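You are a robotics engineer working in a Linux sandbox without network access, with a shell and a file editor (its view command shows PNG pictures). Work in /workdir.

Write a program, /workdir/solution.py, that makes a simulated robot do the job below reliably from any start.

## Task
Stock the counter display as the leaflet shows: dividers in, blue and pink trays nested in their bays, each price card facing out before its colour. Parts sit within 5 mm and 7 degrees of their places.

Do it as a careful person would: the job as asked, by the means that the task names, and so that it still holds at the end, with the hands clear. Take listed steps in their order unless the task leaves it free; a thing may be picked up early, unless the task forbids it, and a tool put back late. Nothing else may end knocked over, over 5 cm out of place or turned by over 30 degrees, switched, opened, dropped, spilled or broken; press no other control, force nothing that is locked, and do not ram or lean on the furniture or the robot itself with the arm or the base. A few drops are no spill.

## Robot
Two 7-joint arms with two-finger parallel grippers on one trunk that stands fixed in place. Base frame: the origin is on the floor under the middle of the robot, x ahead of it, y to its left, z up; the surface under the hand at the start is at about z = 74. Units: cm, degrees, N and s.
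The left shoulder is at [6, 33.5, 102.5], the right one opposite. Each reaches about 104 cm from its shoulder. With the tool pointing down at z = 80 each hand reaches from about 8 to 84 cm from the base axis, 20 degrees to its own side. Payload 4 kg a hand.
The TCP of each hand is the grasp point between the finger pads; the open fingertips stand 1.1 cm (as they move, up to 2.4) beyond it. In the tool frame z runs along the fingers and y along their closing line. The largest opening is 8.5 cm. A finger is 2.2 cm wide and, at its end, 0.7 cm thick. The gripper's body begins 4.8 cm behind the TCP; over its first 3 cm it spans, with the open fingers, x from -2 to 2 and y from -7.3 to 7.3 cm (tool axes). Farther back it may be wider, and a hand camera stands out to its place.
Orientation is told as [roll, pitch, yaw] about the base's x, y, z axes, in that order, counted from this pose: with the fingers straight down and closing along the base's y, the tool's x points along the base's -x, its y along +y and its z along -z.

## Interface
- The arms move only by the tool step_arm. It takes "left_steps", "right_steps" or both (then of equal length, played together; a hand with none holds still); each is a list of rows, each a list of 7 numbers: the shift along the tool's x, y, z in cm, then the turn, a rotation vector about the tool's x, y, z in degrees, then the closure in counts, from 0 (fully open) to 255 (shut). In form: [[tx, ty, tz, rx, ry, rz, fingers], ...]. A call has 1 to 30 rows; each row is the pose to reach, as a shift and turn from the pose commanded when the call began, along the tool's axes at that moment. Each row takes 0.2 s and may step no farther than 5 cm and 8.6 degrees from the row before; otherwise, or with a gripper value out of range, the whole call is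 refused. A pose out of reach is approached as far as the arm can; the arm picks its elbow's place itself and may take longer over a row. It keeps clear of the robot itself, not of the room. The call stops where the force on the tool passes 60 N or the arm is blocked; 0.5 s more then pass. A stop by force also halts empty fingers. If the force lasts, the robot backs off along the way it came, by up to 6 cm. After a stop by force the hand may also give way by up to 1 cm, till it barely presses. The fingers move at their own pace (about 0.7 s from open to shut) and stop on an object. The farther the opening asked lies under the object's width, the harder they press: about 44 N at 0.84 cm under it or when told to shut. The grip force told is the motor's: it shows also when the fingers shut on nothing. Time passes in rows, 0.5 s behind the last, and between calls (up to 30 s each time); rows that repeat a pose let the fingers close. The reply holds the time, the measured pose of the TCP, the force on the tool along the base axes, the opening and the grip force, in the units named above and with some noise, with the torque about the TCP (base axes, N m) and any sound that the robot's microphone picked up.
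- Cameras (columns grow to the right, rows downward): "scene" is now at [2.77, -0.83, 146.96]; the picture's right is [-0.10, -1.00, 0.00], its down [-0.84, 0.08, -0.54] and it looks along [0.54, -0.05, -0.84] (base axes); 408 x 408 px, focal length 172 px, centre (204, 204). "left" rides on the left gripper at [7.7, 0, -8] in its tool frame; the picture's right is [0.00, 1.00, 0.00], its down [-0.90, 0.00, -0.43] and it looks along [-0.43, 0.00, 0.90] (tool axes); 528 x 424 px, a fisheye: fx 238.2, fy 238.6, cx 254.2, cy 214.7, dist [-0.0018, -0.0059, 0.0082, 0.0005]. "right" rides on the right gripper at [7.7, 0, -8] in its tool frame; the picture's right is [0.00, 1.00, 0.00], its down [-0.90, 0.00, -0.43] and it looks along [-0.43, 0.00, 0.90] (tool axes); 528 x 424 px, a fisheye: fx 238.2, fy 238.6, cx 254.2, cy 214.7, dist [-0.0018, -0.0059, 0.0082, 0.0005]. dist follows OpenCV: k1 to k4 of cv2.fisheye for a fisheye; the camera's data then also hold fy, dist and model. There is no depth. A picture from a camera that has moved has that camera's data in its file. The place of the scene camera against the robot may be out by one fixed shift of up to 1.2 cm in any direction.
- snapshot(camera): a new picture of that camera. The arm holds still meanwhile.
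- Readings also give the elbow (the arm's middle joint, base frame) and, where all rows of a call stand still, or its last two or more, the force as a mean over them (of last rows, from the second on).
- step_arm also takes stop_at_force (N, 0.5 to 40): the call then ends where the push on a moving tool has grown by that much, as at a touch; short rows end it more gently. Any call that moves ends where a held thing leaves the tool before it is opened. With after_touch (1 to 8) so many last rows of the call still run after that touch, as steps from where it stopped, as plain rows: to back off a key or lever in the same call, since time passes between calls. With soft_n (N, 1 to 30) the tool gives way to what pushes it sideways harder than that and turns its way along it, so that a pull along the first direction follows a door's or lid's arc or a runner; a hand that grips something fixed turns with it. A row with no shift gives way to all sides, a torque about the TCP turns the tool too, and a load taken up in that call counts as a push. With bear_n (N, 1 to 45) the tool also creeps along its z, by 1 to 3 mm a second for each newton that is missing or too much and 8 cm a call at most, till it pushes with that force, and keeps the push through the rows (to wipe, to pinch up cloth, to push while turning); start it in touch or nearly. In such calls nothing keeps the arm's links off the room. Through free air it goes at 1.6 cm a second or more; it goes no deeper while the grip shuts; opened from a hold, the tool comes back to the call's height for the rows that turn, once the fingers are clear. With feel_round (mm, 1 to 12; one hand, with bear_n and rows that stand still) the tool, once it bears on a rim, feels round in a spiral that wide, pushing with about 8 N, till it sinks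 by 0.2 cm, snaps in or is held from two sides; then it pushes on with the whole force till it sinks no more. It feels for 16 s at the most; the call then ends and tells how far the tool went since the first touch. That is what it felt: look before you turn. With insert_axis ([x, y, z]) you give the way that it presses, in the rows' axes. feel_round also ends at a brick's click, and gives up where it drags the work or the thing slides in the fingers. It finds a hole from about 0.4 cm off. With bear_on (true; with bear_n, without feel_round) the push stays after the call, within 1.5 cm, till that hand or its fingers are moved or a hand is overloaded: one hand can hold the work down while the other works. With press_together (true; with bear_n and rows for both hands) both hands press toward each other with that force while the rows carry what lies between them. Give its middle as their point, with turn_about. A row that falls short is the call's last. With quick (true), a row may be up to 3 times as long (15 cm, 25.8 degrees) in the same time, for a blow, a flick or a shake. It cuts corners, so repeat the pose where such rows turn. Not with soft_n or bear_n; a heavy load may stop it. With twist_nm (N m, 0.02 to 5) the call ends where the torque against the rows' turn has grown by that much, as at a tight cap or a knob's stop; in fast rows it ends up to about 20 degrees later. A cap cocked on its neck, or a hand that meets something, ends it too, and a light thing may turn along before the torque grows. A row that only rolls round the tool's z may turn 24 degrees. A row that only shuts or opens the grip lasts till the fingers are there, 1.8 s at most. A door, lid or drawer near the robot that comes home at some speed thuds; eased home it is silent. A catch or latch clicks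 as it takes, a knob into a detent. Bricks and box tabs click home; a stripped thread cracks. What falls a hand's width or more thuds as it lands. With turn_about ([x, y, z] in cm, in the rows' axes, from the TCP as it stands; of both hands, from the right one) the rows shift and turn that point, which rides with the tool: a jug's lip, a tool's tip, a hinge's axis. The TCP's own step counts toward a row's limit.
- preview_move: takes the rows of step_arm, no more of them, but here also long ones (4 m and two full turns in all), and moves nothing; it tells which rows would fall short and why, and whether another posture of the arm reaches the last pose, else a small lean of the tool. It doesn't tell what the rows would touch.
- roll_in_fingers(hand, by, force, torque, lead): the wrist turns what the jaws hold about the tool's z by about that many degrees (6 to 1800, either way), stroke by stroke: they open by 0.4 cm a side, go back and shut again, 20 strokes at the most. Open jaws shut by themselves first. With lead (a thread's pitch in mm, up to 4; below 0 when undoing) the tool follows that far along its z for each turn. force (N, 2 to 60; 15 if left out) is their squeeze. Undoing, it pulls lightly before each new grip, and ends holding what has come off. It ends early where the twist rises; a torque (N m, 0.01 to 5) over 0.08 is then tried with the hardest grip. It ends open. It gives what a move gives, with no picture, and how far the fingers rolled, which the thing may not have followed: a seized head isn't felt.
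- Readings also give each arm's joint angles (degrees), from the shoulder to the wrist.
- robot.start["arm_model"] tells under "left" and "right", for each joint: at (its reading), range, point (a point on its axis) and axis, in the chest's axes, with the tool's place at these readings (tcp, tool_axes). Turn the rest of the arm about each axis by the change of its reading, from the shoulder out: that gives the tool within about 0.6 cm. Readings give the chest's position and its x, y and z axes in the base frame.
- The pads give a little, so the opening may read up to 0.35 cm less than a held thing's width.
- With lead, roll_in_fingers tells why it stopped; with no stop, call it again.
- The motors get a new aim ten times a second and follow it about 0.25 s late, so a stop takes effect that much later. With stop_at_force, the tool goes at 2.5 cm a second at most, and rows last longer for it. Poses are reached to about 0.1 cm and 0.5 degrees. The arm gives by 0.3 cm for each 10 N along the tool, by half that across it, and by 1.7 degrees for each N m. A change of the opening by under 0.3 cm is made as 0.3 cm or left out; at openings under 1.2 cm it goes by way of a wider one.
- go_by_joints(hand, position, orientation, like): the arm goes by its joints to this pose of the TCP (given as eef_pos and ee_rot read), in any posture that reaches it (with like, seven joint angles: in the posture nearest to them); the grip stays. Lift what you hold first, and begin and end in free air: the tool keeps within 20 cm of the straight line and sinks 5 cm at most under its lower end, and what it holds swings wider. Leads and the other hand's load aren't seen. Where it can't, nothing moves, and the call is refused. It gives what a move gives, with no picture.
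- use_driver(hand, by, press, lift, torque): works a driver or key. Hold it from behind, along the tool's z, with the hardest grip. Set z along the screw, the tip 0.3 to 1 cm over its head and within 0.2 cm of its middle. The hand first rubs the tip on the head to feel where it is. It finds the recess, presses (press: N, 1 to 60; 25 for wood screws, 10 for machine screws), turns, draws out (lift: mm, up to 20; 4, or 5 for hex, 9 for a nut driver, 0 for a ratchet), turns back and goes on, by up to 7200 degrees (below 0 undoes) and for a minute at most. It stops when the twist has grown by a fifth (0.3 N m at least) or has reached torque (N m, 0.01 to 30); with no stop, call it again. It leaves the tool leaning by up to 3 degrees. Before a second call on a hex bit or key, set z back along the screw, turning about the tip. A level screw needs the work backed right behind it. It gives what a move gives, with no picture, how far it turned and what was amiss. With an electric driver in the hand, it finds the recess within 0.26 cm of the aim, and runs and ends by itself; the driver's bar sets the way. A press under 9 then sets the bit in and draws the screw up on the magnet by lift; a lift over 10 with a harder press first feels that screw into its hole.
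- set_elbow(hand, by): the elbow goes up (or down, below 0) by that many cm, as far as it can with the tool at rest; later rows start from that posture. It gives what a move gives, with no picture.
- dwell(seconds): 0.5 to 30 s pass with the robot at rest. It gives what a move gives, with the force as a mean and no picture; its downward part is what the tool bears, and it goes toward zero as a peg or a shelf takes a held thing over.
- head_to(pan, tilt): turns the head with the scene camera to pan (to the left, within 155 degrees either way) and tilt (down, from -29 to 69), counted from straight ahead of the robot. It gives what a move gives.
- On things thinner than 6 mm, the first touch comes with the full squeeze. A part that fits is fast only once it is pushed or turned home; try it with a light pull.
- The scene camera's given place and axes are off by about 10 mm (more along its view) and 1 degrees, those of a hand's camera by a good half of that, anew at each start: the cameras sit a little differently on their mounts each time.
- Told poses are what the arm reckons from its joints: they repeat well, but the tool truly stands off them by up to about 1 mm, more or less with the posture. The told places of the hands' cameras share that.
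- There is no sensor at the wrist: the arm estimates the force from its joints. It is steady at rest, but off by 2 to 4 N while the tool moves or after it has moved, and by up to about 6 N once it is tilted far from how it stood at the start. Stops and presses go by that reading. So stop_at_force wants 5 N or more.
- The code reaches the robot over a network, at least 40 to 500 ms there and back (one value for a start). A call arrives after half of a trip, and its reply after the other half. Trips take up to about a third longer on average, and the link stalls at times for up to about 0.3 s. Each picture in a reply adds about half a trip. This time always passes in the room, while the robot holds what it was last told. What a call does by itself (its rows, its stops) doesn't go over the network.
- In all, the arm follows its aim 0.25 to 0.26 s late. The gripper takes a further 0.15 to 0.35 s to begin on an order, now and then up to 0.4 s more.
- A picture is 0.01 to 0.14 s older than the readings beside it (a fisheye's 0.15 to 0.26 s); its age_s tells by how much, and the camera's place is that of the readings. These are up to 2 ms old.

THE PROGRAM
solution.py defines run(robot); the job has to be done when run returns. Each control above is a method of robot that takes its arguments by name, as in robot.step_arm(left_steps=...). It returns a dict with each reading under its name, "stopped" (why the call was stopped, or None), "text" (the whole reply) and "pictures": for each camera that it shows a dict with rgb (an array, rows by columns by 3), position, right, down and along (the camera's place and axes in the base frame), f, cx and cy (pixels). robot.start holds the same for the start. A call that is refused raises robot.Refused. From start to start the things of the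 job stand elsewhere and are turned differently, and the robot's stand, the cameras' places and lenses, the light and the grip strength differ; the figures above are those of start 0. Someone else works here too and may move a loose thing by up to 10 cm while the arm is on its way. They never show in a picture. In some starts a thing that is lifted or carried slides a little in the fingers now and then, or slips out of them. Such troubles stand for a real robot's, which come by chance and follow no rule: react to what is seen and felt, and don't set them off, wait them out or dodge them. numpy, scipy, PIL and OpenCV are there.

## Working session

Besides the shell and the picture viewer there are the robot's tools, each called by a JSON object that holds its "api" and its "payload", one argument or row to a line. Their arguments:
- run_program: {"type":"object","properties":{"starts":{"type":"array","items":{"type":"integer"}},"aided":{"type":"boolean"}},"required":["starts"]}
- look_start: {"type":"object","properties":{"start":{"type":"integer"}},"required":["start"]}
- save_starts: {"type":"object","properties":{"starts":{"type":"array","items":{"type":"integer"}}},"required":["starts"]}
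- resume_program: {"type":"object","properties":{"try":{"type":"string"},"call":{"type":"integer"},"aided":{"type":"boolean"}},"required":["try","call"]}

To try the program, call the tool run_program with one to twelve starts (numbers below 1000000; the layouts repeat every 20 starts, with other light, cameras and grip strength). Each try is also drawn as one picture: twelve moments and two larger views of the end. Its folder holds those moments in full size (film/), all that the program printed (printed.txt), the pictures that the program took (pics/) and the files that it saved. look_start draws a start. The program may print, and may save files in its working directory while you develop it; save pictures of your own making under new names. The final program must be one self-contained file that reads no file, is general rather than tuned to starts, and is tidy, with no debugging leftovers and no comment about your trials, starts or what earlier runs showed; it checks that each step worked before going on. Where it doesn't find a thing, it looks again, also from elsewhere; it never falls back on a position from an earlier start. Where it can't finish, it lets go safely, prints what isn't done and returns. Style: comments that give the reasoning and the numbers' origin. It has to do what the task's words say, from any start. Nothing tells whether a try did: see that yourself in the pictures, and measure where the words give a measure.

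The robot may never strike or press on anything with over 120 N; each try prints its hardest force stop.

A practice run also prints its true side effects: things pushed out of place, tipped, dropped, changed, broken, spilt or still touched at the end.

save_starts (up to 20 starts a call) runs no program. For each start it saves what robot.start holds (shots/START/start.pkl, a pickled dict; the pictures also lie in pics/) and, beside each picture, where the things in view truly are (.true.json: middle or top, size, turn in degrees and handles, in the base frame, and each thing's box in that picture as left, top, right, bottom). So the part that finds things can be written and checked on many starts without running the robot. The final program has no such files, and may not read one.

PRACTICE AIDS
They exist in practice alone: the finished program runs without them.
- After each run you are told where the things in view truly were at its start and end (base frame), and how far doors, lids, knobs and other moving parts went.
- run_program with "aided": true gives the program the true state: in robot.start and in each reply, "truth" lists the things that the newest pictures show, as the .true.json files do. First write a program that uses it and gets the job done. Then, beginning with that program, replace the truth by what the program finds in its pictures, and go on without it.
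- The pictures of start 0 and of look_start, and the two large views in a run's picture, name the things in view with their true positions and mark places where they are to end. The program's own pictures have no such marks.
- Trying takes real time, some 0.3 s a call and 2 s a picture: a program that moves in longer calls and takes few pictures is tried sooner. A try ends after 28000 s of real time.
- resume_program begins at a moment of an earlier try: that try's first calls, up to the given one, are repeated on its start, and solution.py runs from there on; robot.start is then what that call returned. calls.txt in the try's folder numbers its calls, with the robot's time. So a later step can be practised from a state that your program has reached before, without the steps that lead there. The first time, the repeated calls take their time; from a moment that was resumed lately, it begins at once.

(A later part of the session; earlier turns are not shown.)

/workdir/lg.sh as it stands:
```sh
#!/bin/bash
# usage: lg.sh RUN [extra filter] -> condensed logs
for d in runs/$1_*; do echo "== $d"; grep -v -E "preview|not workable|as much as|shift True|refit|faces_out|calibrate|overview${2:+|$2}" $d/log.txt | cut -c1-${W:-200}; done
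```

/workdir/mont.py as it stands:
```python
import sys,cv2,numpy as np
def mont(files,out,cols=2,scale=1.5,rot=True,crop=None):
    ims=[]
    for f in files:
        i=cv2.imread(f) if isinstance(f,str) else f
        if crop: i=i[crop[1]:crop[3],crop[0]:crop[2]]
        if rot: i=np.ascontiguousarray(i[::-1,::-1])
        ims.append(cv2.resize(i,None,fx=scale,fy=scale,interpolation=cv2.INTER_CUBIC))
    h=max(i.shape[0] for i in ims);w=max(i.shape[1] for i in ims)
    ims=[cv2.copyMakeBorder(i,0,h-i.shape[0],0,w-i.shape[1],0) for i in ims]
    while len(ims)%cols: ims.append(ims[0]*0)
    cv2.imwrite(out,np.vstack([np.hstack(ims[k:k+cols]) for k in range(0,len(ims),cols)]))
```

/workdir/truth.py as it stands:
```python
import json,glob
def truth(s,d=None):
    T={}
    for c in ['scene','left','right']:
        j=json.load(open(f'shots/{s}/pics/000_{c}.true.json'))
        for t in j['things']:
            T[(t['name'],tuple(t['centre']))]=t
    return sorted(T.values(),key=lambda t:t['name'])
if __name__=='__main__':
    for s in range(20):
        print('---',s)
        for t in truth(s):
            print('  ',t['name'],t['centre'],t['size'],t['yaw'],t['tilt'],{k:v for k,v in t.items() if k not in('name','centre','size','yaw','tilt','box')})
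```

{"api": "run_program", "payload": {
  "starts": [400,401,402,403,404,405,406,407,408,409]
}}

```text
start 400: the program ran to its end; ended at 1608 s after 732 calls; force stops 0; side effects: none; picture: runs/029_start400/film.png
truly, at the start (base frame, cm): shelf divider middle [39.9, -13.1, 76.5], turned -90.0 degrees; shelf divider middle [44.5, -5.4, 76.5], turned -89.0 degrees; shelf divider middle [48.9, -2.7, 76.5], turned -85.0 degrees; snack tray middle [70.6, 18.1, 75.9], turned 92.0 degrees; snack tray middle [48.3, -47.3, 75.9], turned 69.0 degrees; snack tray middle [53.1, 36.3, 75.9], turned 124.0 degrees; snack tray middle [78.3, -30.6, 75.9], turned -102.0 degrees; snack tray middle [50.0, 18.9, 75.9], turned -101.0 degrees; snack tray middle [47.5, -30.8, 75.9], turned -81.0 degrees; snack tray middle [79.6, 36.7, 75.9], turned 91.0 degrees; price card middle [82.5, -46.9, 77.1], turned -88.0 degrees; price card middle [77.5, -47.0, 77.1], turned -88.0 degrees; counter display middle [62.7, -7.0, 79.0], turned -90.0 degrees
truly, at the end (base frame, cm): shelf divider middle [63.1, -19.8, 78.7], turned 0.0 degrees; shelf divider middle [63.1, -7.0, 78.7], turned 0.0 degrees; shelf divider middle [63.1, 5.8, 78.7], turned 0.0 degrees; snack tray middle [63.0, -0.5, 79.2], turned 91.0 degrees; snack tray middle [63.0, -0.5, 79.8], turned -89.0 degrees; snack tray middle [63.0, -0.5, 78.7], turned -89.0 degrees; snack tray middle [63.0, -13.5, 78.7], turned -90.0 degrees; snack tray middle [63.0, -13.5, 78.1], turned 90.0 degrees; snack tray middle [63.0, -13.5, 79.2], turned 90.0 degrees; price card middle [53.1, -0.5, 76.9], turned -90.0 degrees; price card middle [52.9, -13.4, 76.9], turned -90.0 degrees
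the pink card slipped out of the fingers; looking again
the pink card slipped out of the fingers; looking again
The display is stocked.

start 401: the program ran to its end; ended at 1021 s after 478 calls; force stops 0; side effects: none; picture: runs/029_start401/film.png
truly, at the start (base frame, cm): shelf divider middle [35.7, 8.4, 76.5], turned 71.0 degrees; shelf divider middle [34.9, -18.3, 76.5], turned -88.0 degrees; shelf divider middle [43.2, -18.8, 76.5], turned 101.0 degrees; snack tray middle [73.6, 13.0, 75.9], turned -83.0 degrees; snack tray middle [38.3, -54.7, 75.9], turned 177.0 degrees; snack tray middle [49.5, 31.2, 75.9], turned 104.0 degrees; snack tray middle [63.9, -34.7, 75.9], turned -92.0 degrees; snack tray middle [50.0, 15.4, 75.9], turned -82.0 degrees; snack tray middle [45.7, -37.5, 75.9], turned -78.0 degrees; snack tray middle [76.6, 30.0, 75.9], turned 60.0 degrees; price card middle [65.2, -48.4, 77.1], turned -68.0 degrees; price card middle [60.6, -50.2, 77.1], turned -68.0 degrees; counter display middle [57.7, -12.0, 79.0], turned -90.0 degrees; ticket block middle [62.9, -49.3, 75.0], turned -68.0 degrees; leaflet middle [87.8, -16.2, 87.3], turned -88.0 degrees
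truly, at the end (base frame, cm): shelf divider middle [58.1, -12.0, 78.7], turned 0.0 degrees; shelf divider middle [58.0, 0.8, 78.7], turned 0.0 degrees; shelf divider middle [58.0, -24.8, 78.7], turned -180.0 degrees; snack tray middle [57.9, -5.6, 78.7], turned -90.0 degrees; snack tray middle [57.9, -5.6, 79.2], turned -90.0 degrees; snack tray middle [57.9, -5.6, 78.1], turned -90.0 degrees; snack tray middle [58.0, -5.6, 79.8], turned -90.0 degrees; snack tray middle [58.0, -18.5, 78.1], turned -91.0 degrees; snack tray middle [58.0, -18.4, 78.7], turned -91.0 degrees; snack tray middle [58.0, -18.4, 79.2], turned 89.0 degrees; price card middle [48.1, -5.5, 76.9], turned -90.0 degrees; price card middle [48.0, -18.3, 76.9], turned -90.0 degrees
the pink tray is not where it was; looking again
The display is stocked.

start 402: the program ran to its end; ended at 901 s after 486 calls; force stops 0; side effects: none; picture: runs/029_start402/film.png
truly, at the start (base frame, cm): shelf divider middle [25.4, 2.1, 76.5], turned 90.0 degrees; shelf divider middle [29.6, 1.3, 76.5], turned -87.0 degrees; shelf divider middle [34.1, 2.0, 76.5], turned -91.0 degrees; snack tray middle [54.9, 25.5, 75.9], turned -93.0 degrees; snack tray middle [41.7, -43.1, 75.9], turned 178.0 degrees; snack tray middle [33.4, 45.8, 75.9], turned 92.0 degrees; snack tray middle [61.5, -21.2, 75.9], turned -81.0 degrees; snack tray middle [34.6, 28.1, 75.9], turned -74.0 degrees; snack tray middle [33.6, -24.6, 75.9], turned -75.0 degrees; snack tray middle [59.6, 52.5, 75.9], turned -66.0 degrees; price card middle [66.1, -34.3, 77.1], turned -67.0 degrees; price card middle [61.5, -36.2, 77.1], turned -67.0 degrees; counter display middle [47.7, 3.0, 79.0], turned -90.0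 degrees; leaflet middle [78.4, 10.6, 87.3], turned -97.0 degrees; ticket block middle [63.8, -35.3, 75.0], turned -67.0 degrees
truly, at the end (base frame, cm): shelf divider middle [48.1, -9.8, 78.7], turned 0.0 degrees; shelf divider middle [48.1, 3.0, 78.7], turned -180.0 degrees; shelf divider middle [48.0, 15.8, 78.7], turned -180.0 degrees; snack tray middle [48.1, 9.4, 79.2], turned -90.0 degrees; snack tray middle [48.0, 9.4, 78.1], turned -90.0 degrees; snack tray middle [48.1, 9.4, 78.7], turned -90.0 degrees; snack tray middle [48.1, 9.4, 79.8], turned -90.0 degrees; snack tray middle [48.1, -3.4, 78.7], turned -90.0 degrees; snack tray middle [48.0, -3.4, 78.1], turned 90.0 degrees; snack tray middle [48.1, -3.4, 79.2], turned -90.0 degrees; price card middle [38.0, 9.5, 76.9], turned -90.0 degrees; price card middle [38.0, -3.4, 76.9], turned -90.0 degrees
the pink tray slipped out of the fingers; looking again
The display is stocked.

start 403: the program ran to its end; ended at 948 s after 483 calls; force stops 0; side effects: none; picture: runs/029_start403/film.png
truly, at the start (base frame, cm): shelf divider middle [21.8, -14.3, 76.5], turned -90.0 degrees; shelf divider middle [25.7, -17.1, 76.5], turned -87.0 degrees; shelf divider middle [32.7, -19.6, 76.5], turned -85.0 degrees; snack tray middle [54.1, 7.8, 75.9], turned -87.0 degrees; snack tray middle [32.4, -62.6, 75.9], turned 9.0 degrees; snack tray middle [40.0, 31.3, 75.9], turned -169.0 degrees; snack tray middle [54.2, -41.1, 75.9], turned -89.0 degrees; snack tray middle [29.8, 6.8, 75.9], turned -89.0 degrees; snack tray middle [32.2, -42.4, 75.9], turned -70.0 degrees; snack tray middle [71.9, 26.1, 75.9], turned 154.0 degrees; price card middle [64.1, -55.7, 77.1], turned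 -114.0 degrees; price card middle [59.6, -53.7, 77.1], turned -114.0 degrees; counter display middle [47.7, -17.0, 79.0], turned -90.0 degrees; leaflet middle [77.5, -12.1, 87.3], turned -99.0 degrees; ticket block middle [61.9, -54.7, 75.0], turned -114.0 degrees
truly, at the end (base frame, cm): shelf divider middle [48.1, -17.0, 78.7], turned -180.0 degrees; shelf divider middle [48.0, -4.2, 78.7], turned 180.0 degrees; shelf divider middle [48.1, -29.8, 78.7], turned 0.0 degrees; snack tray middle [48.0, -10.6, 78.7], turned -90.0 degrees; snack tray middle [48.0, -10.6, 79.2], turned 90.0 degrees; snack tray middle [48.0, -10.6, 78.1], turned -90.0 degrees; snack tray middle [48.0, -10.6, 79.8], turned -90.0 degrees; snack tray middle [48.0, -23.4, 78.1], turned 90.0 degrees; snack tray middle [48.0, -23.4, 79.2], turned 90.0 degrees; snack tray middle [48.0, -23.4, 78.7], turned 90.0 degrees; price card middle [37.9, -10.6, 76.9], turned -90.0 degrees; price card middle [38.0, -23.5, 76.9], turned -90.0 degrees
the fingers missed the blue tray; looking again
The display is stocked.

start 404: the program ran to its end; ended at 1795 s after 740 calls; force stops 0; side effects: none; picture: runs/029_start404/film.png
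truly, at the start (base frame, cm): shelf divider middle [31.2, -18.6, 76.5], turned -91.0 degrees; shelf divider middle [36.8, 0.0, 76.5], turned -84.0 degrees; shelf divider middle [43.0, -6.6, 76.5], turned -79.0 degrees; snack tray middle [63.0, 24.4, 75.9], turned -108.0 degrees; snack tray middle [51.1, -49.3, 75.9], turned 100.0 degrees; snack tray middle [44.2, 43.1, 75.9], turned 20.0 degrees; snack tray middle [64.3, -28.6, 75.9], turned -90.0 degrees; snack tray middle [38.9, 22.3, 75.9], turned -84.0 degrees; snack tray middle [43.6, -26.6, 75.9], turned -95.0 degrees; snack tray middle [73.0, 44.4, 75.9], turned -174.0 degrees; price card middle [74.8, -41.3, 77.1], turned -91.0 degrees; price card middle [69.8, -41.2, 77.1], turned -91.0 degrees; counter display middle [57.7, -2.0, 79.0], turned -90.0 degrees; leaflet middle [86.5, 7.2, 87.3], turned -90.0 degrees
truly, at the end (base frame, cm): shelf divider middle [58.0, 10.8, 78.7], turned 0.0 degrees; shelf divider middle [58.0, -2.0, 78.7], turned -180.0 degrees; shelf divider middle [58.0, -14.8, 78.7], turned 180.0 degrees; snack tray middle [58.1, 4.4, 79.8], turned -90.0 degrees; snack tray middle [58.1, 4.5, 78.7], turned 90.0 degrees; snack tray middle [58.1, 4.5, 78.1], turned 90.0 degrees; snack tray middle [58.1, 4.4, 79.2], turned -90.0 degrees; snack tray middle [58.0, -8.4, 78.7], turned 90.0 degrees; snack tray middle [58.0, -8.4, 78.1], turned -90.0 degrees; snack tray middle [58.0, -8.4, 79.2], turned -90.0 degrees; price card middle [47.9, 4.4, 76.9], turned -90.0 degrees; price card middle [48.0, -8.3, 76.9], turned -90.0 degrees
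the divider slipped out of the fingers; looking again
the divider slipped out of the fingers; looking again
the pink tray slipped out of the fingers; looking again
the blue card slipped out of the fingers; looking again
The display is stocked.

start 405: the program ran to its end; ended at 961 s after 490 calls; force stops 0; side effects: none; picture: runs/029_start405/film.png
truly, at the start (base frame, cm): shelf divider middle [29.2, -0.1, 76.5], turned 91.0 degrees; shelf divider middle [33.3, 0.5, 76.5], turned -94.0 degrees; shelf divider middle [38.6, 5.2, 76.5], turned -83.0 degrees; snack tray middle [65.1, 27.0, 75.9], turned -89.0 degrees; snack tray middle [43.4, -43.8, 75.9], turned 97.0 degrees; snack tray middle [37.2, 51.1, 75.9], turned -21.0 degrees; snack tray middle [61.3, -21.0, 75.9], turned -89.0 degrees; snack tray middle [40.5, 27.7, 75.9], turned 86.0 degrees; snack tray middle [43.4, -19.3, 75.9], turned 84.0 degrees; snack tray middle [72.0, 42.5, 75.9], turned 172.0 degrees; price card middle [71.1, -33.3, 77.1], turned -66.0 degrees; price card middle [66.5, -35.3, 77.1], turned -66.0 degrees; counter display middle [52.7, 3.0, 79.0], turned -90.0 degrees; leaflet middle [81.7, -5.9, 87.3], turned -92.0 degrees
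truly, at the end (base frame, cm): shelf divider middle [53.1, -9.7, 78.7], turned 180.0 degrees; shelf divider middle [53.1, 3.0, 78.7], turned 0.0 degrees; shelf divider middle [53.1, 15.8, 78.7], turned 0.0 degrees; snack tray middle [53.1, 9.5, 79.8], turned -90.0 degrees; snack tray middle [53.1, 9.4, 78.7], turned -91.0 degrees; snack tray middle [53.1, 9.4, 78.1], turned 89.0 degrees; snack tray middle [53.1, 9.5, 79.2], turned -91.0 degrees; snack tray middle [53.1, -3.4, 78.1], turned -90.0 degrees; snack tray middle [53.1, -3.4, 78.7], turned 90.0 degrees; snack tray middle [53.1, -3.4, 79.2], turned -90.0 degrees; price card middle [42.9, 9.5, 76.9], turned -90.0 degrees; price card middle [43.0, -3.3, 76.9], turned -90.0 degrees
the blue tray slipped out of the fingers; looking again
the pink tray slipped out of the fingers; looking again
The display is stocked.

start 406: the program ran to its end; ended at 1583 s after 744 calls; force stops 0; side effects: none; picture: runs/029_start406/film.png
truly, at the start (base frame, cm): shelf divider middle [38.5, 19.1, 76.5], turned 92.0 degrees; shelf divider middle [43.4, -1.4, 76.5], turned -83.0 degrees; shelf divider middle [49.3, 3.3, 76.5], turned -86.0 degrees; snack tray middle [69.9, 27.1, 75.9], turned -82.0 degrees; snack tray middle [56.2, -49.5, 75.9], turned -96.0 degrees; snack tray middle [59.2, 46.4, 75.9], turned -161.0 degrees; snack tray middle [71.5, -23.8, 75.9], turned 105.0 degrees; snack tray middle [49.8, 25.2, 75.9], turned -86.0 degrees; snack tray middle [51.7, -29.5, 75.9], turned 158.0 degrees; snack tray middle [77.5, 47.4, 75.9], turned 37.0 degrees; price card middle [76.3, -38.1, 77.1], turned -80.0 degrees; price card middle [71.4, -38.9, 77.1], turned -80.0 degrees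; counter display middle [62.7, 3.0, 79.0], turned -90.0 degrees
truly, at the end (base frame, cm): shelf divider middle [63.1, 3.0, 78.7], turned 180.0 degrees; shelf divider middle [63.1, -9.7, 78.7], turned 0.0 degrees; shelf divider middle [63.1, 15.8, 78.7], turned 180.0 degrees; snack tray middle [63.0, 9.4, 78.7], turned -90.0 degrees; snack tray middle [63.0, 9.5, 79.8], turned 90.0 degrees; snack tray middle [63.0, 9.4, 78.1], turned -90.0 degrees; snack tray middle [63.0, 9.5, 79.2], turned 90.0 degrees; snack tray middle [63.0, -3.4, 78.1], turned 90.0 degrees; snack tray middle [63.0, -3.3, 78.7], turned -90.0 degrees; snack tray middle [63.0, -3.3, 79.2], turned 90.0 degrees; price card middle [52.9, 9.4, 76.9], turned -90.0 degrees; price card middle [52.9, -3.3, 76.9], turned -90.0 degrees
the divider slipped out of the fingers; looking again
the blue tray slipped out of the fingers; looking again
no divider can be taken; looking again
no divider can be taken; looking again
no divider can be taken; looking again
the blue tray slipped out of the fingers; looking again
the blue tray slipped out of the fingers; looking again
the blue tray is not where it was; looking again
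The display is stocked.

start 407: the program ran to its end; ended at 1131 s after 547 calls; force stops 0; side effects: none; picture: runs/029_start407/film.png
truly, at the start (base frame, cm): shelf divider middle [22.2, -2.4, 76.5], turned 75.0 degrees; shelf divider middle [28.7, -14.9, 76.5], turned -89.0 degrees; shelf divider middle [34.2, -20.8, 76.5], turned -92.0 degrees; snack tray middle [61.0, 6.0, 75.9], turned -104.0 degrees; snack tray middle [42.5, -61.0, 75.9], turned 81.0 degrees; snack tray middle [37.9, 23.3, 75.9], turned 5.0 degrees; snack tray middle [50.0, -40.7, 75.9], turned -79.0 degrees; snack tray middle [35.8, 5.7, 75.9], turned -97.0 degrees; snack tray middle [31.1, -40.9, 75.9], turned -90.0 degrees; snack tray middle [66.1, 25.2, 75.9], turned -102.0 degrees; price card middle [62.0, -56.1, 77.1], turned -77.0 degrees; price card middle [57.1, -57.2, 77.1], turned -77.0 degrees; counter display middle [47.7, -17.0, 79.0], turned -90.0 degrees; leaflet middle [79.5, -26.5, 87.3], turned -89.0 degrees
truly, at the end (base frame, cm): shelf divider middle [48.0, -29.8, 78.7], turned 0.0 degrees; shelf divider middle [48.1, -17.0, 78.7], turned 180.0 degrees; shelf divider middle [48.0, -4.2, 78.7], turned -180.0 degrees; snack tray middle [48.0, -10.7, 78.7], turned -90.0 degrees; snack tray middle [48.0, -10.6, 79.2], turned 90.0 degrees; snack tray middle [48.0, -10.7, 78.1], turned 90.0 degrees; snack tray middle [48.0, -10.6, 79.8], turned -90.0 degrees; snack tray middle [48.1, -23.4, 78.1], turned -90.0 degrees; snack tray middle [48.1, -23.4, 79.2], turned -90.0 degrees; snack tray middle [48.1, -23.4, 78.7], turned -90.0 degrees; price card middle [37.9, -10.5, 76.9], turned -90.0 degrees; price card middle [38.0, -23.3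, 76.9], turned -90.0 degrees; ticket block middle [59.5, -56.6, 75.0], turned -77.0 degrees
the pink tray slipped out of the fingers; looking again
the pink tray slipped out of the fingers; looking again
The display is stocked.

start 408: the program ran to its end; ended at 883 s after 454 calls; force stops 0; side effects: none; picture: runs/029_start408/film.png
truly, at the start (base frame, cm): shelf divider middle [21.9, -7.7, 76.5], turned 102.0 degrees; shelf divider middle [29.0, -3.7, 76.5], turned -84.0 degrees; shelf divider middle [35.0, -0.6, 76.5], turned -90.0 degrees; snack tray middle [56.9, 25.1, 75.9], turned 135.0 degrees; snack tray middle [34.6, -49.5, 75.9], turned 101.0 degrees; snack tray middle [37.0, 42.8, 75.9], turned -87.0 degrees; snack tray middle [57.9, -26.8, 75.9], turned -66.0 degrees; snack tray middle [37.5, 23.7, 75.9], turned -93.0 degrees; snack tray middle [35.5, -29.6, 75.9], turned -48.0 degrees; snack tray middle [60.8, 43.7, 75.9], turned 78.0 degrees; price card middle [54.6, -41.2, 77.1], turned -86.0 degrees; price card middle [49.6, -41.5, 77.1], turned -86.0 degrees; counter display middle [47.7, -2.0, 79.0], turned -90.0 degrees; ticket block middle [52.1, -41.4, 75.0], turned -86.0 degrees; leaflet middle [80.1, -3.9, 87.3], turned -87.0 degrees
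truly, at the end (base frame, cm): shelf divider middle [48.1, -2.0, 78.7], turned 0.0 degrees; shelf divider middle [48.0, -14.8, 78.7], turned 0.0 degrees; shelf divider middle [48.0, 10.8, 78.7], turned 0.0 degrees; snack tray middle [48.0, 4.3, 78.7], turned 90.0 degrees; snack tray middle [48.0, 4.3, 79.2], turned -90.0 degrees; snack tray middle [48.0, 4.3, 78.1], turned 90.0 degrees; snack tray middle [48.0, 4.4, 79.8], turned -90.0 degrees; snack tray middle [48.0, -8.4, 78.7], turned 91.0 degrees; snack tray middle [47.9, -8.4, 78.1], turned 91.0 degrees; snack tray middle [48.0, -8.4, 79.2], turned 91.0 degrees; price card middle [37.9, 4.5, 76.9], turned -90.0 degrees; price card middle [37.9, -8.4, 76.9], turned -90.0 degrees; ticket block middle [52.0, -41.4, 75.0], turned -86.0 degrees
The display is stocked.

start 409: the program ran to its end; ended at 905 s after 466 calls; force stops 0; side effects: none; picture: runs/029_start409/film.png
truly, at the start (base frame, cm): shelf divider middle [38.9, -15.4, 76.5], turned -93.0 degrees; shelf divider middle [44.7, -6.1, 76.5], turned -93.0 degrees; shelf divider middle [49.0, -6.9, 76.5], turned -92.0 degrees; snack tray middle [69.8, 19.7, 75.9], turned 173.0 degrees; snack tray middle [45.3, -50.0, 75.9], turned -27.0 degrees; snack tray middle [51.9, 39.7, 75.9], turned 116.0 degrees; snack tray middle [72.9, -31.4, 75.9], turned -96.0 degrees; snack tray middle [43.1, 16.5, 75.9], turned -11.0 degrees; snack tray middle [51.3, -33.5, 75.9], turned -88.0 degrees; snack tray middle [83.1, 41.5, 75.9], turned 22.0 degrees; price card middle [63.7, -47.4, 77.1], turned -119.0 degrees; price card middle [59.4, -44.9, 77.1], turned -119.0 degrees; counter display middle [62.7, -7.0, 79.0], turned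 -90.0 degrees; ticket block middle [61.6, -46.1, 75.0], turned -119.0 degrees
truly, at the end (base frame, cm): shelf divider middle [63.1, -19.7, 78.7], turned -180.0 degrees; shelf divider middle [63.1, -7.0, 78.7], turned 0.0 degrees; shelf divider middle [62.9, 5.8, 78.7], turned -180.0 degrees; snack tray middle [63.1, -0.7, 78.7], turned -90.0 degrees; snack tray middle [63.1, -0.7, 79.2], turned 90.0 degrees; snack tray middle [63.0, -0.7, 78.1], turned 90.0 degrees; snack tray middle [63.1, -0.7, 79.8], turned -90.0 degrees; snack tray middle [63.0, -13.4, 78.1], turned 90.0 degrees; snack tray middle [63.1, -13.4, 78.7], turned -90.0 degrees; snack tray middle [63.1, -13.4, 79.2], turned 90.0 degrees; price card middle [52.9, -0.6, 76.9], turned -90.0 degrees; price card middle [53.0, -13.3, 76.9], turned -90.0 degrees
the pink card slipped out of the fingers; looking again
The display is stocked.
```

```bash
cd /workdir; ls runs/029_start406 runs/029_start406/film; W=210 ./lg.sh 029 "held:|short|seated|filled" | sed -n '/start406/,/start407/p'
```

```text
runs/029_start406:
cal.pkl
calls.txt
film
film.png
log.txt
measures.pkl
pics
printed.txt
solution.py
states.pkl
trace.pkl

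runs/029_start406/film:
00_0s.png
01_43s.png
02_94s.png
03_146s.png
04_236s.png
05_356s.png
06_560s.png
07_775s.png
08_961s.png
09_1124s.png
10_1383s.png
11_1583s.png
== runs/029_start406
 79   146  choose (divider[43.39 -1.4  73.94 -0.13 -0.12 97.  ], right, 0, place[  0.  -12.8   2.2], 4.72)
 99   187    shift False off [-0.07 -0.    0.19  0.01  0.06 -0.16] z 2.25 open 0.29 j [ 20.  55.  -4.  65.   4.  61. -24.]
107   200  choose (divider[38.43 19.13 73.91 -0.01 -0.02 91.71], left, 0, place[0.  0.  2.2], 4.88)
128   242    shift False off [-0.08  0.03  0.37 -0.07  0.68 -0.02] z 2.43 open 0.29 j [ 28.  58.   1.  56.  -1.  65. -27.]
137   257  choose (divider[49.32  3.33 73.93  0.01  0.02 94.41], left, 10, place[ 0.  12.8  2.2], 6.02)
146   274    !! stopped in row 13 (left hand): the held thing left the tool; the commanded pose is now the [] time: 273.8 | left_eef_pos: [55.87, 14.06, 89.32] | left_ee_rot: [0.3, -0.1, 164.1] | left_contact_f
146   274  carry_out RAISED Trouble('the divider slipped out of the fingers')
146   274  recover place[ 0.  12.8  2.2]
146   274    free_hand
150   291    review [58.75 13.23 76.42]
173   363      located divider [58.83 14.13 76.29] up [ 0.09 -0.97 -0.21] 
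178   376  choose (blue tray[69.93 27.14 73.99  0.63 -0.26  7.85], left, 42, place[-20.  -6.   0.], 7.72)
190   406      !! stopped in row 16 (left hand): the held thing left the tool; the commanded pose is now the [] time: 405.7 | left_eef_pos: [37.36, -2.88, 80.5] | left_ee_rot: [28.0, 0.0, -90.0] | left_contact_
190   406    shift_part RAISED Trouble('the blue tray slipped out of the fingers')
190   406  carry_out RAISED Trouble('the blue tray slipped out of the fingers')
190   406  recover place[ 0.  12.8  2.2]
190   406    free_hand
196   420    review [42.89 -2.88 75.77]
211   447  choose (pink tray[49.74 25.29 73.97  0.34  0.17  3.92], left, 14, place[-20.  36.   0.], 5.59)
223   476    shift False off [ 0.02  0.02  0.25 -0.02  0.18 -0.21] z 0.11 open 0.38 j [ 37.  42.  18. 115.  24.  38. 138.]
225   480    review [42.95 39.05 75.88]
240   516  choose RAISED Trouble('no divider can be taken')
240   516  recover place[ 0.  12.8  2.2]
240   516    free_hand
240   516    review [58.83 14.13 76.29]
253   544  choose RAISED Trouble('no divider can be taken')
253   544  recover place[ 0.  12.8  2.2]
253   544    free_hand
253   544    review [58.57 14.21 75.67]
266   573  choose RAISED Trouble('no divider can be taken')
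266   573  recover place[ 0.  12.8  2.2]
266   573    free_hand
266   573    review [58.63 13.98 75.56]
289   631      located divider [58.69 13.84 77.4 ] up [ 0.03  0.95 -0.3 ] 
293   640  choose (divider[ 57.17  12.01  78.15  46.11 121.32  89.79], left, 68, place[-20.   18.    0.9], 5.61)
304   665    shift False off [ 0.05  0.21  0.01 -0.    0.09 -0.03] z 0.96 open 0.29 j [ 10.  37. -11. 117.  14.  28. 104.]
306   669    review [44.75 19.35 74.88]
330   733      located divider [44.71 19.43 74.54] up [ 0.    0.99 -0.13] 
333   738  choose stroke (divider[42.96 21.18 74.87 92.06 38.06 33.44], right, [42.43 21.7  78.06], [41.37 22.76 78.06]) yaw 135 -> 135
340   763  pushed [41.63 22.5  87.  ] [  62.   60.    2.   41.    8.   82. -108.]
340   763  review [42.69 21.45 76.42]
356   795  choose (divider[  42.9    21.22   73.94   -0.03    0.11 -135.27], left, 0, place[ 0.  12.8  2.2], 4.33)
376   831    shift False off [-0.11 -0.03  0.31  0.03  0.44 -0.13] z 2.39 open 0.29 j [ 17.  52.   2.  71.  -2.  58. -15.]
384   842  choose (blue tray[43.46 -3.09 73.97  0.04 -0.05 90.51], right, 0, place[0.  6.4 2.2], 5.09)
391   856      !! stopped in row 6 (right hand): the held thing left the tool; the commanded pose is now the [] time: 855.9 | left_eef_pos: [30.03, 48.08, 108.08] | left_ee_rot: [-0.2, -0.2, 119.9] | left_conta
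391   856    shift_part RAISED Trouble('the blue tray slipped out of the fingers')
391   856  carry_out RAISED Trouble('the blue tray slipped out of the fingers')
391   856  recover place[0.  6.4 2.2]
391   856    free_hand
395   868    review [43.41 -3.17 75.77]
410   895  choose (blue tray[43.49 -2.98 73.96  0.22 -0.27 91.2 ], right, 14, place[0.  6.4 2.2], 5.40)
417   910      !! stopped in row 6 (right hand): the held thing left the tool; the commanded pose is now the [] time: 910.2 | left_eef_pos: [30.04, 48.08, 108.08] | left_ee_rot: [-0.2, -0.2, 119.9] | left_conta
417   910    shift_part RAISED Trouble('the blue tray slipped out of the fingers')
417   910  carry_out RAISED Trouble('the blue tray slipped out of the fingers')
417   910  recover place[0.  6.4 2.2]
417   910    free_hand
419   916    review [43.56 -2.91 75.77]
434   943  choose (blue tray[ 59.02  46.47  73.99  -0.13  -0.39 108.77], left, 23, place[0.  6.4 2.2], 5.54)
464  1013  choose (pink tray[ 42.92  39.1   74.04   0.15   0.4  -90.29], left, 21, place[ 0.  -6.4  2.2], 4.45)
493  1066  choose (blue tray[43.65 -2.98 73.95  0.11 -0.21 92.09], right, 2, place[0.  6.4 2.8], 7.65)
521  1124  choose (pink tray[ 51.74 -29.45  73.93   0.01   0.01  67.67], right, 14, place[ 0.  -6.4  2.8], 6.98)
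550  1179  choose (blue tray[ 71.47 -23.78  73.94  -0.15  -0.09  15.18], right, 4, place[0.  6.4 3.4], 9.19)
553  1182  carry_out RAISED Trouble('the blue tray is not where it was')
553  1182  recover place[0.  6.4 3.4]
553  1182    free_hand
555  1187    review [ 71.6  -23.66  75.77]
575  1233      located blue tray [ 76.39 -18.34  75.83] up [0. 0. 1.] 
579  1239  choose (blue tray[ 76.4  -18.33  73.98   0.2   -0.15  15.95], right, 0, place[0.  6.4 3.4], 9.49)
607  1291  choose (pink tray[ 77.38  47.36  73.96  -0.04  -0.17 126.81], left, 14, place[ 0.  -6.4  3.4], 8.95)
639  1353  choose (blue tray[ 56.18 -49.46  73.94   0.05   0.21 174.13], right, 35, place[0.  6.4 4. ], 9.29)
671  1413  choose (blue card[ 76.27 -38.12  74.73  -0.04   1.04   9.43], right, 1, place[-10.06   6.4    0.6 ], 8.05)
708  1496  choose (pink card[ 71.24 -39.01  74.72  -0.21   1.92   9.6 ], right, 0, place[-10.06  -6.4    0.6 ], 5.13)
740  1571  free_hand
744  1583  cpu 150.256290372
== runs/029_start407
```

View /workdir/runs/029_start406/film.png

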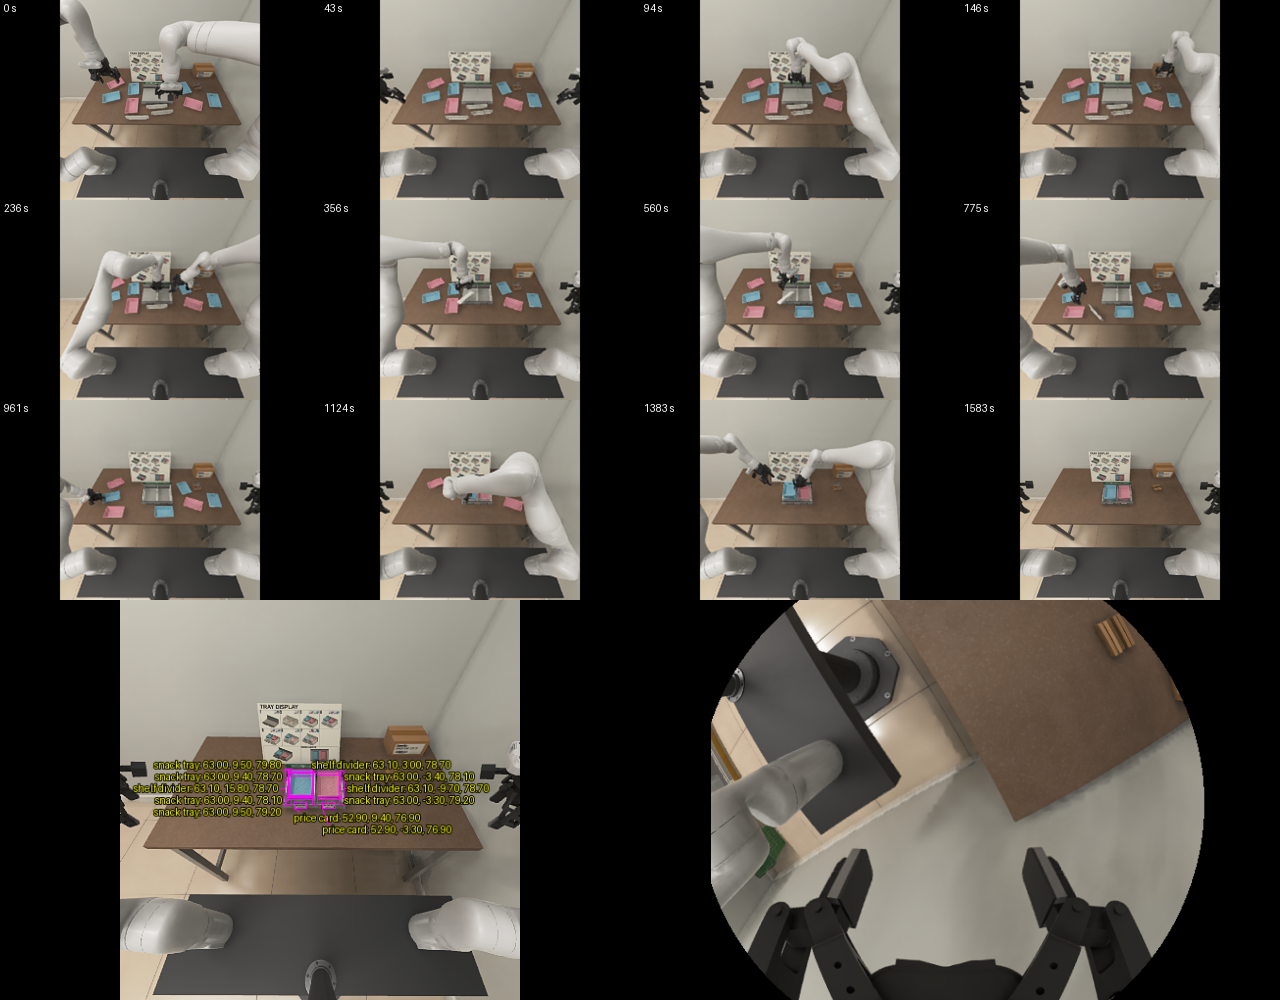

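```bash
cd /workdir && cat dev.py t55.py; sed -n '/^150 /,/^178 /p;/^240 /,/^293 /p' runs/029_start406/log.txt | grep -E "refit|located|review" | cut -c1-150 | head -120
```

```text
import glob,json,pickle,time
for f in sorted(glob.glob('src/[a-y]_*.py')): exec(compile(open(f).read(),f,'exec'))
import off
from mont import mont
np.set_printoptions(precision=3,suppress=True,linewidth=170)
class FakeArm:
    def __init__(s,name): s.name=name;s.mount=np.eye(4)
def draw(view,bodies,scene=(),k=2,crop=None,allpts=False):
    im=cv2.resize(view.rgb[...,::-1].astype('u1'),None,fx=k,fy=k,interpolation=cv2.INTER_CUBIC)
    for b in bodies:
        m=Matches(view,b,[*bodies,*scene],3);ok=m.agreeing()
        for p,o in zip(view.project(m.points),ok):
            q=((p+0.5)*k-0.5);cv2.circle(im,(int(q[0]*16),int(q[1]*16)),18,(0,255,0) if o else (0,0,255),-1,cv2.LINE_AA,4)
    if crop is not None:
        c=(view.project(np.array(crop[0],float))*k).astype(int);h=crop[1]
        im=cv2.copyMakeBorder(im,h,h,h,h,0);c=np.clip(c,0,np.array(im.shape[1::-1])-2*h);im=im[c[1]:c[1]+2*h,c[0]:c[0]+2*h]
    return im
from truth import truth
def rviews(run,pat='*_[lr]*.png',skip0=True,arms=None):
    arms=arms or {n:FakeArm(n) for n in('left','right')};V=[]
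    for f in sorted(glob.glob(f'runs/{run}/pics/{pat}')):
        if skip0 and '/000_' in f: continue
        v=View(off.load(f),arms['left' if 'left' in f else 'right']);v.file=f
        v.hiding=[Body(gripper_shape(8.5),v.told@inv(CAMERA))];V.append(v)
    return V
def show(C): print('   ',' | '.join('%.2f (%.1f %.1f %.0f)'%(s,T[0,3],T[1,3],heading(T)) for s,T in C))
def cviews(run):
    DT,M=pickle.load(open(f'runs/{run}/cal.pkl','rb'));arms={n:FakeArm(n) for n in M}
    for n in M: arms[n].mount=M[n]
    return rviews(run,arms=arms),Body(DISPLAY,DT,'display')
def pic_of_call(run):
    "maps the call number of each snapshot to its file"
    calls=[int(l.split()[0]) for l in open(f'runs/{run}/calls.txt') if 'snapshot' in l]
    files=sorted([f for f in glob.glob(f'runs/{run}/pics/*.png') if '/000_' not in f],key=lambda f:int(f.split('/')[-1].split('_')[0]))
    return dict(zip(calls[-len(files):],files))
def view_at(run,call,opening=8.5):
    DT,M=pickle.load(open(f'runs/{run}/cal.pkl','rb'));f=pic_of_call(run)[call];a=FakeArm('left' if 'left' in f else 'right');a.mount=M[a.name]
    v=View(off.load(f),a);v.file=f;v.tool=v.told@inv(CAMERA);v.hiding=[Body(gripper_shape(opening),v.tool)];return v
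def disp(run): return Body(DISPLAY,pickle.load(open(f'runs/{run}/cal.pkl','rb'))[0],'display')
from replay import *
import sys
cases=[('027_start205',303,317),('027_start205',89,104),('027_start205',128,144),('027_start217',90,106),('027_start217',254,268),('027_start217',254,301)]
for run,sc,call in [cases[int(i)] for i in sys.argv[1:]]:
  for k in range(3):
    job=state(run,sc);part=job.part;job.bodies.remove(part);part.T=raised(part.T,job.table-part.T[2,3]);V=views_to(run,call);job.close_ups=lambda *a:[];t=time.time()
    if call==301: part.T=flat(30,-7,74,90)
    job.locate(part,V);print(run,call,part in job.bodies,part.middle(),part.T[2,:3],part.T[:3,2],round(agreement(V,part,job.bodies),2),round(time.time()-t),flush=True)
  mont([draw(v,[p for p in job.parts() if p.name=='divider'],job.bodies,k=2,crop=(part.middle(),220)) for v in V],f'v/c{call}.png',cols=3,scale=1)
150   291    review [58.75 13.23 76.42]
161   314      refit divider[ 57.71  13.64  73.92   0.19   0.41 161.72] 3 share 0.09 
161   314      refit blue tray[69.93 27.14 73.99  0.63 -0.26  7.85] 3 share 0.99 
161   314      refit pink tray[49.74 25.29 73.97  0.34  0.17  3.92] 3 share 0.90 
161   314        refit divider[ 56.54  18.58  80.84  28.42 -55.93 -18.42] 3 share 0.10 
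161   314        refit divider[ 56.92  18.69  80.58  31.36 -56.16 -13.17] 3 share 0.20 
161   314        refit divider[ 57.15  18.2   81.34  32.48 -59.58 -13.15] 3 share 0.23 
161   314        refit divider[  52.9    16.95   83.21 -124.57   19.01  -76.03] 3 share 0.18 
161   314        refit divider[  53.37   16.82   83.26 -128.46   14.42  -65.75] 3 share 0.22 
161   314        refit divider[  53.23   16.68   82.34 -114.5    22.69  -66.58] 3 share 0.12 
161   314        refit divider[ 57.99  13.7   73.53  -1.8    0.7  156.74] 3 share 0.25 
161   314        refit divider[ 58.27  13.46  74.95  -3.62  -3.36 149.53] 3 share 0.21 
161   314        refit divider[ 57.6   12.71  76.21  20.82  18.56 144.03] 3 share 0.38 
161   314        refit divider[ 57.3   12.25  76.21  19.72  33.59 138.72] 3 share 0.43 
161   314        refit divider[ 57.97  13.52  73.47  22.4   43.05 136.51] 3 share 0.84 
161   314        refit divider[ 57.22  12.19  76.04  21.22  38.85 137.57] 3 share 0.52 
161   314        refit divider[ 57.22  12.15  75.98  21.67  40.31 137.24] 3 share 0.52 
161   314        refit divider[ 57.15  12.18  75.89  23.35  44.62 136.54] 3 share 0.52 
161   314        refit divider[ 57.12  12.32  75.6   26.29  46.78 137.53] 3 share 0.47 
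161   314        refit divider[ 56.73  11.63  76.48  28.18  61.16 130.58] 3 share 0.37 
161   314        refit divider[ 56.91  12.4   75.5   35.75  54.82 141.4 ] 3 share 0.51 
161   314        refit divider[ 57.38  12.68  74.52  29.52  63.86 130.13] 3 share 0.82 
161   314        refit divider[ 57.12  12.18  75.86  23.73  45.12 136.44] 3 share 0.52 
161   314        refit divider[  59.91   15.18   79.09  -46.01 -145.67   49.56] 3 share 0.35 
161   314        refit divider[  59.95   15.33   78.49  -45.23 -137.58   64.6 ] 3 share 0.61 
161   314        refit divider[  59.83   15.29   78.07  -46.25 -139.49   62.97] 3 share 0.57 
161   314        refit divider[  60.58   16.08   76.72  -44.05 -133.07   72.11] 3 share 0.72 
161   314        refit divider[  59.88   15.3    78.1   -45.19 -137.42   65.17] 3 share 0.69 
161   314        refit divider[  60.18   16.37   76.64  -43.64 -132.68   71.2 ] 3 share 0.67 
161   314        refit divider[  59.89   15.41   78.18  -40.05 -133.94   68.94] 3 share 0.68 
161   314        refit divider[  59.87   15.35   78.17  -44.51 -135.8    67.73] 3 share 0.71 
161   314        refit divider[  59.85   15.26   78.03  -46.08 -139.55   61.74] 3 share 0.64 
161   314        refit divider[  59.93   15.24   78.5   -46.73 -135.41   68.98] 3 share 0.57 
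161   314        refit divider[  59.88   15.38   78.11  -42.98 -132.6    71.53] 3 share 0.67 
161   314        refit divider[  59.87   16.69   76.63  -44.93 -135.98   67.42] 3 share 0.69 
161   314        refit divider[  59.86   15.32   78.07  -44.92 -136.81   65.96] 3 share 0.68 
161   314        refit divider[ 53.31  17.08  82.44  29.41 133.1   31.11] 3 share 0.18 
161   314        refit divider[ 53.52  16.93  82.57  31.68 133.64  32.82] 3 share 0.19 
161   314        refit divider[ 53.13  16.56  81.8   44.47 131.15  45.91] 3 share 0.16 
161   314        refit divider[ 56.74  17.76  79.27 -52.71 -30.59 141.07] 3 share 0.22 
161   314        refit divider[ 56.84  17.02  78.07 -40.25 -39.15 134.02] 3 share 0.17 
161   314        refit divider[ 57.03  17.55  79.07 -49.25 -42.32 136.42] 3 share 0.18 
161   314        refit divider[ 53.54  15.98  81.19  26.34 135.39  45.26] 3 share 0.21 
161   314        refit divider[ 54.98  14.82  81.54  27.37 133.42  56.39] 3 share 0.33 
161   314        refit divider[ 55.16  14.56  81.28  32.63 135.23  56.86] 3 share 0.29 
161   314        refit divider[ 58.14  17.1   78.42 -44.83 -66.9  137.64] 3 share 0.36 
161   314        refit divider[ 57.95  17.03  76.85 -22.15 -77.54 120.34] 3 share 0.66 
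161   314        refit divider[ 58.03  17.36  77.21 -23.42 -84.74 116.32] 3 share 0.47 
161   314        refit divider[ 57.17  17.93  76.89 -25.16 -84.72 118.15] 3 share 0.48 
161   314        refit divider[ 58.    17.36  77.21 -24.46 -85.92 115.78] 3 share 0.60 
161   314        refit divider[ 58.02  17.48  77.28 -23.7  -88.16 113.54] 3 share 0.50 
161   314        refit divider[ 58.26  17.24  77.31 -23.12 -85.37 115.4 ] 3 share 0.51 
161   314        refit divider[ 57.76  17.6   77.3  -23.95 -86.01 115.49] 3 share 0.52 
161   314        refit divider[ 58.34  17.22  77.27 -23.69 -87.37 114.05] 3 share 0.53 
161   314        refit divider[ 58.4   16.74  76.62 -20.87 -78.33 119.6 ] 3 share 0.64 
161   314        refit divider[ 58.07  17.    76.91 -20.75 -77.24 120.3 ] 3 share 0.70 
161   314        refit divider[ 57.88  17.71  77.15 -23.8  -86.79 114.71] 3 share 0.49 
161   314        refit divider[ 58.04  17.29  77.03 -24.48 -84.61 117.22] 3 share 0.48 
173   363        refit divider[  60.56   16.06   76.58  -44.71 -135.05   68.78] 6 share 0.73 
173   363        refit divider[  60.57   16.     76.64  -43.23 -131.27   74.45] 6 share 0.67 
173   363        refit divider[  60.06   16.49   76.72  -42.24 -128.32   78.52] 6 share 0.61 
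173   363        refit divider[  60.02   16.52   76.67  -43.46 -131.51   74.29] 6 share 0.61 
173   363        refit divider[  59.83   16.55   76.49  -42.07 -129.8    74.89] 6 share 0.64 
173   363        refit divider[  60.41   16.01   76.8   -36.24 -116.04   91.15] 6 share 0.71 
173   363        refit divider[  60.34   15.97   76.8   -35.04 -112.62   95.01] 6 share 0.64 
173   363        refit divider[  60.44   16.01   76.75  -36.72 -117.11   89.97] 6 share 0.71 
173   363        refit divider[  60.23   15.99   76.85  -30.34 -102.84  102.69] 6 share 0.48 
173   363        refit divider[  60.38   16.01   76.72  -35.62 -113.5    94.31] 6 share 0.71 
173   363        refit divider[  60.22   16.15   76.76  -36.3  -115.27   92.37] 6 share 0.67 
173   363        refit divider[  60.17   16.06   76.77  -35.1  -112.18   95.78] 6 share 0.68 
173   363        refit divider[  60.22   15.86   76.38  -32.63 -107.31   99.5 ] 6 share 0.68 
173   363      located divider [58.83 14.13 76.29] up [ 0.09 -0.97 -0.21] 
240   516    review [58.83 14.13 76.29]
251   539      refit divider[  60.17   16.1    75.98  -40.32 -111.14   97.96] 3 share 0.69 
253   544    review [58.57 14.21 75.67]
264   567      refit divider[  60.24   15.88   75.68  -36.88 -106.87  100.06] 3 share 0.68 
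266   573    review [58.63 13.98 75.56]
277   595      refit divider[  60.2    15.86   75.65  -34.54 -102.36  103.21] 3 share 0.60 
277   595        refit divider[ 54.13  16.23  80.95  40.17 137.41  47.97] 3 share 0.21 
277   595        refit divider[ 54.49  15.85  80.81  45.21 140.19  53.68] 3 share 0.26 
277   595        refit divider[ 54.36  15.84  80.26  42.25 141.85  56.45] 3 share 0.28 
277   595        refit divider[ 57.01  18.04  76.35 -27.24 -69.79 126.22] 3 share 0.54 
277   595        refit divider[ 56.91  18.11  76.35 -28.26 -71.01 125.93] 3 share 0.56 
277   595        refit divider[ 56.9   18.16  76.39 -28.91 -71.6  126.44] 3 share 0.54 
277   595        refit divider[ 57.61  17.71  76.65 -26.08 -73.78 122.74] 3 share 0.57 
277   595        refit divider[ 57.59  17.6   76.33 -28.33 -72.83 125.06] 3 share 0.57 
277   595        refit divider[ 57.05  17.89  76.3  -24.26 -66.21 126.93] 3 share 0.57 
277   595        refit divider[ 58.71  16.81  76.69 -25.49 -73.74 122.39] 3 share 0.65 
277   595        refit divider[ 58.06  17.4   76.79 -25.06 -72.27 122.94] 3 share 0.55 
277   595        refit divider[ 59.8   15.66  76.28 -26.32 -70.37 125.19] 3 share 0.71 
277   595        refit divider[ 60.23  15.54  76.67 -24.35 -71.92 123.04] 3 share 0.78 
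277   595        refit divider[ 60.21  15.53  76.64 -24.43 -71.62 123.27] 3 share 0.72 
277   595        refit divider[ 60.2   15.52  76.64 -24.67 -71.8  123.19] 3 share 0.72 
277   595        refit divider[ 60.21  15.52  76.65 -24.53 -71.63 123.25] 3 share 0.73 
277   595        refit divider[  60.21   15.91   75.75  -34.97 -102.71  104.12] 3 share 0.61 
277   595        refit divider[ 60.06  15.6   75.82 -30.23 -88.27 113.55] 3 share 0.68 
277   595        refit divider[ 60.21  15.52  76.63 -24.6  -71.53 123.37] 3 share 0.77 
277   595        refit divider[ 60.21  15.54  76.68 -24.55 -72.22 122.88] 3 share 0.76 
277   595        refit divider[ 60.19  15.51  76.62 -24.3  -71.08 123.54] 3 share 0.73 
277   595        refit divider[ 60.22  15.52  76.67 -24.85 -72.34 122.93] 3 share 0.76 
277   595        refit divider[ 60.22  15.55  76.71 -24.81 -72.94 122.51] 3 share 0.72 
277   595        refit divider[ 60.22  15.52  76.63 -24.85 -72.34 122.91] 3 share 0.76 
277   595        refit divider[ 60.23  15.51  76.69 -25.2  -72.72 122.84] 3 share 0.76 
277   595        refit divider[ 60.22  15.56  76.71 -24.33 -71.87 123.05] 3 share 0.75 
277   595        refit divider[ 60.21  15.52  76.64 -24.57 -71.68 123.26] 3 share 0.74 
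277   595        refit divider[ 60.23  15.5   76.66 -24.82 -71.86 123.27] 3 share 0.72 
277   595        refit divider[ 60.22  15.55  76.71 -24.89 -73.02 122.47] 3 share 0.72 
277   595        refit divider[ 57.17  11.96  78.25  46.28 121.66  89.38] 3 share 0.78 
277   595        refit divider[ 57.2   12.    78.22  46.17 121.65  89.43] 3 share 0.86 
289   631        refit divider[ 57.16  11.99  78.17  46.14 121.36  89.72] 6 share 0.85 
289   631        refit divider[ 57.16  11.99  78.17  46.13 121.29  89.78] 6 share 0.84 
289   631        refit divider[ 57.15  11.98  78.17  46.08 121.12  89.92] 6 share 0.83 
289   631        refit divider[ 57.15  11.97  78.19  46.08 121.12  89.94] 6 share 0.80 
289   631        refit divider[ 57.17  12.01  78.15  46.11 121.32  89.79] 6 share 0.88 
289   631      located divider [58.69 13.84 77.4 ] up [ 0.03  0.95 -0.3 ] 
```

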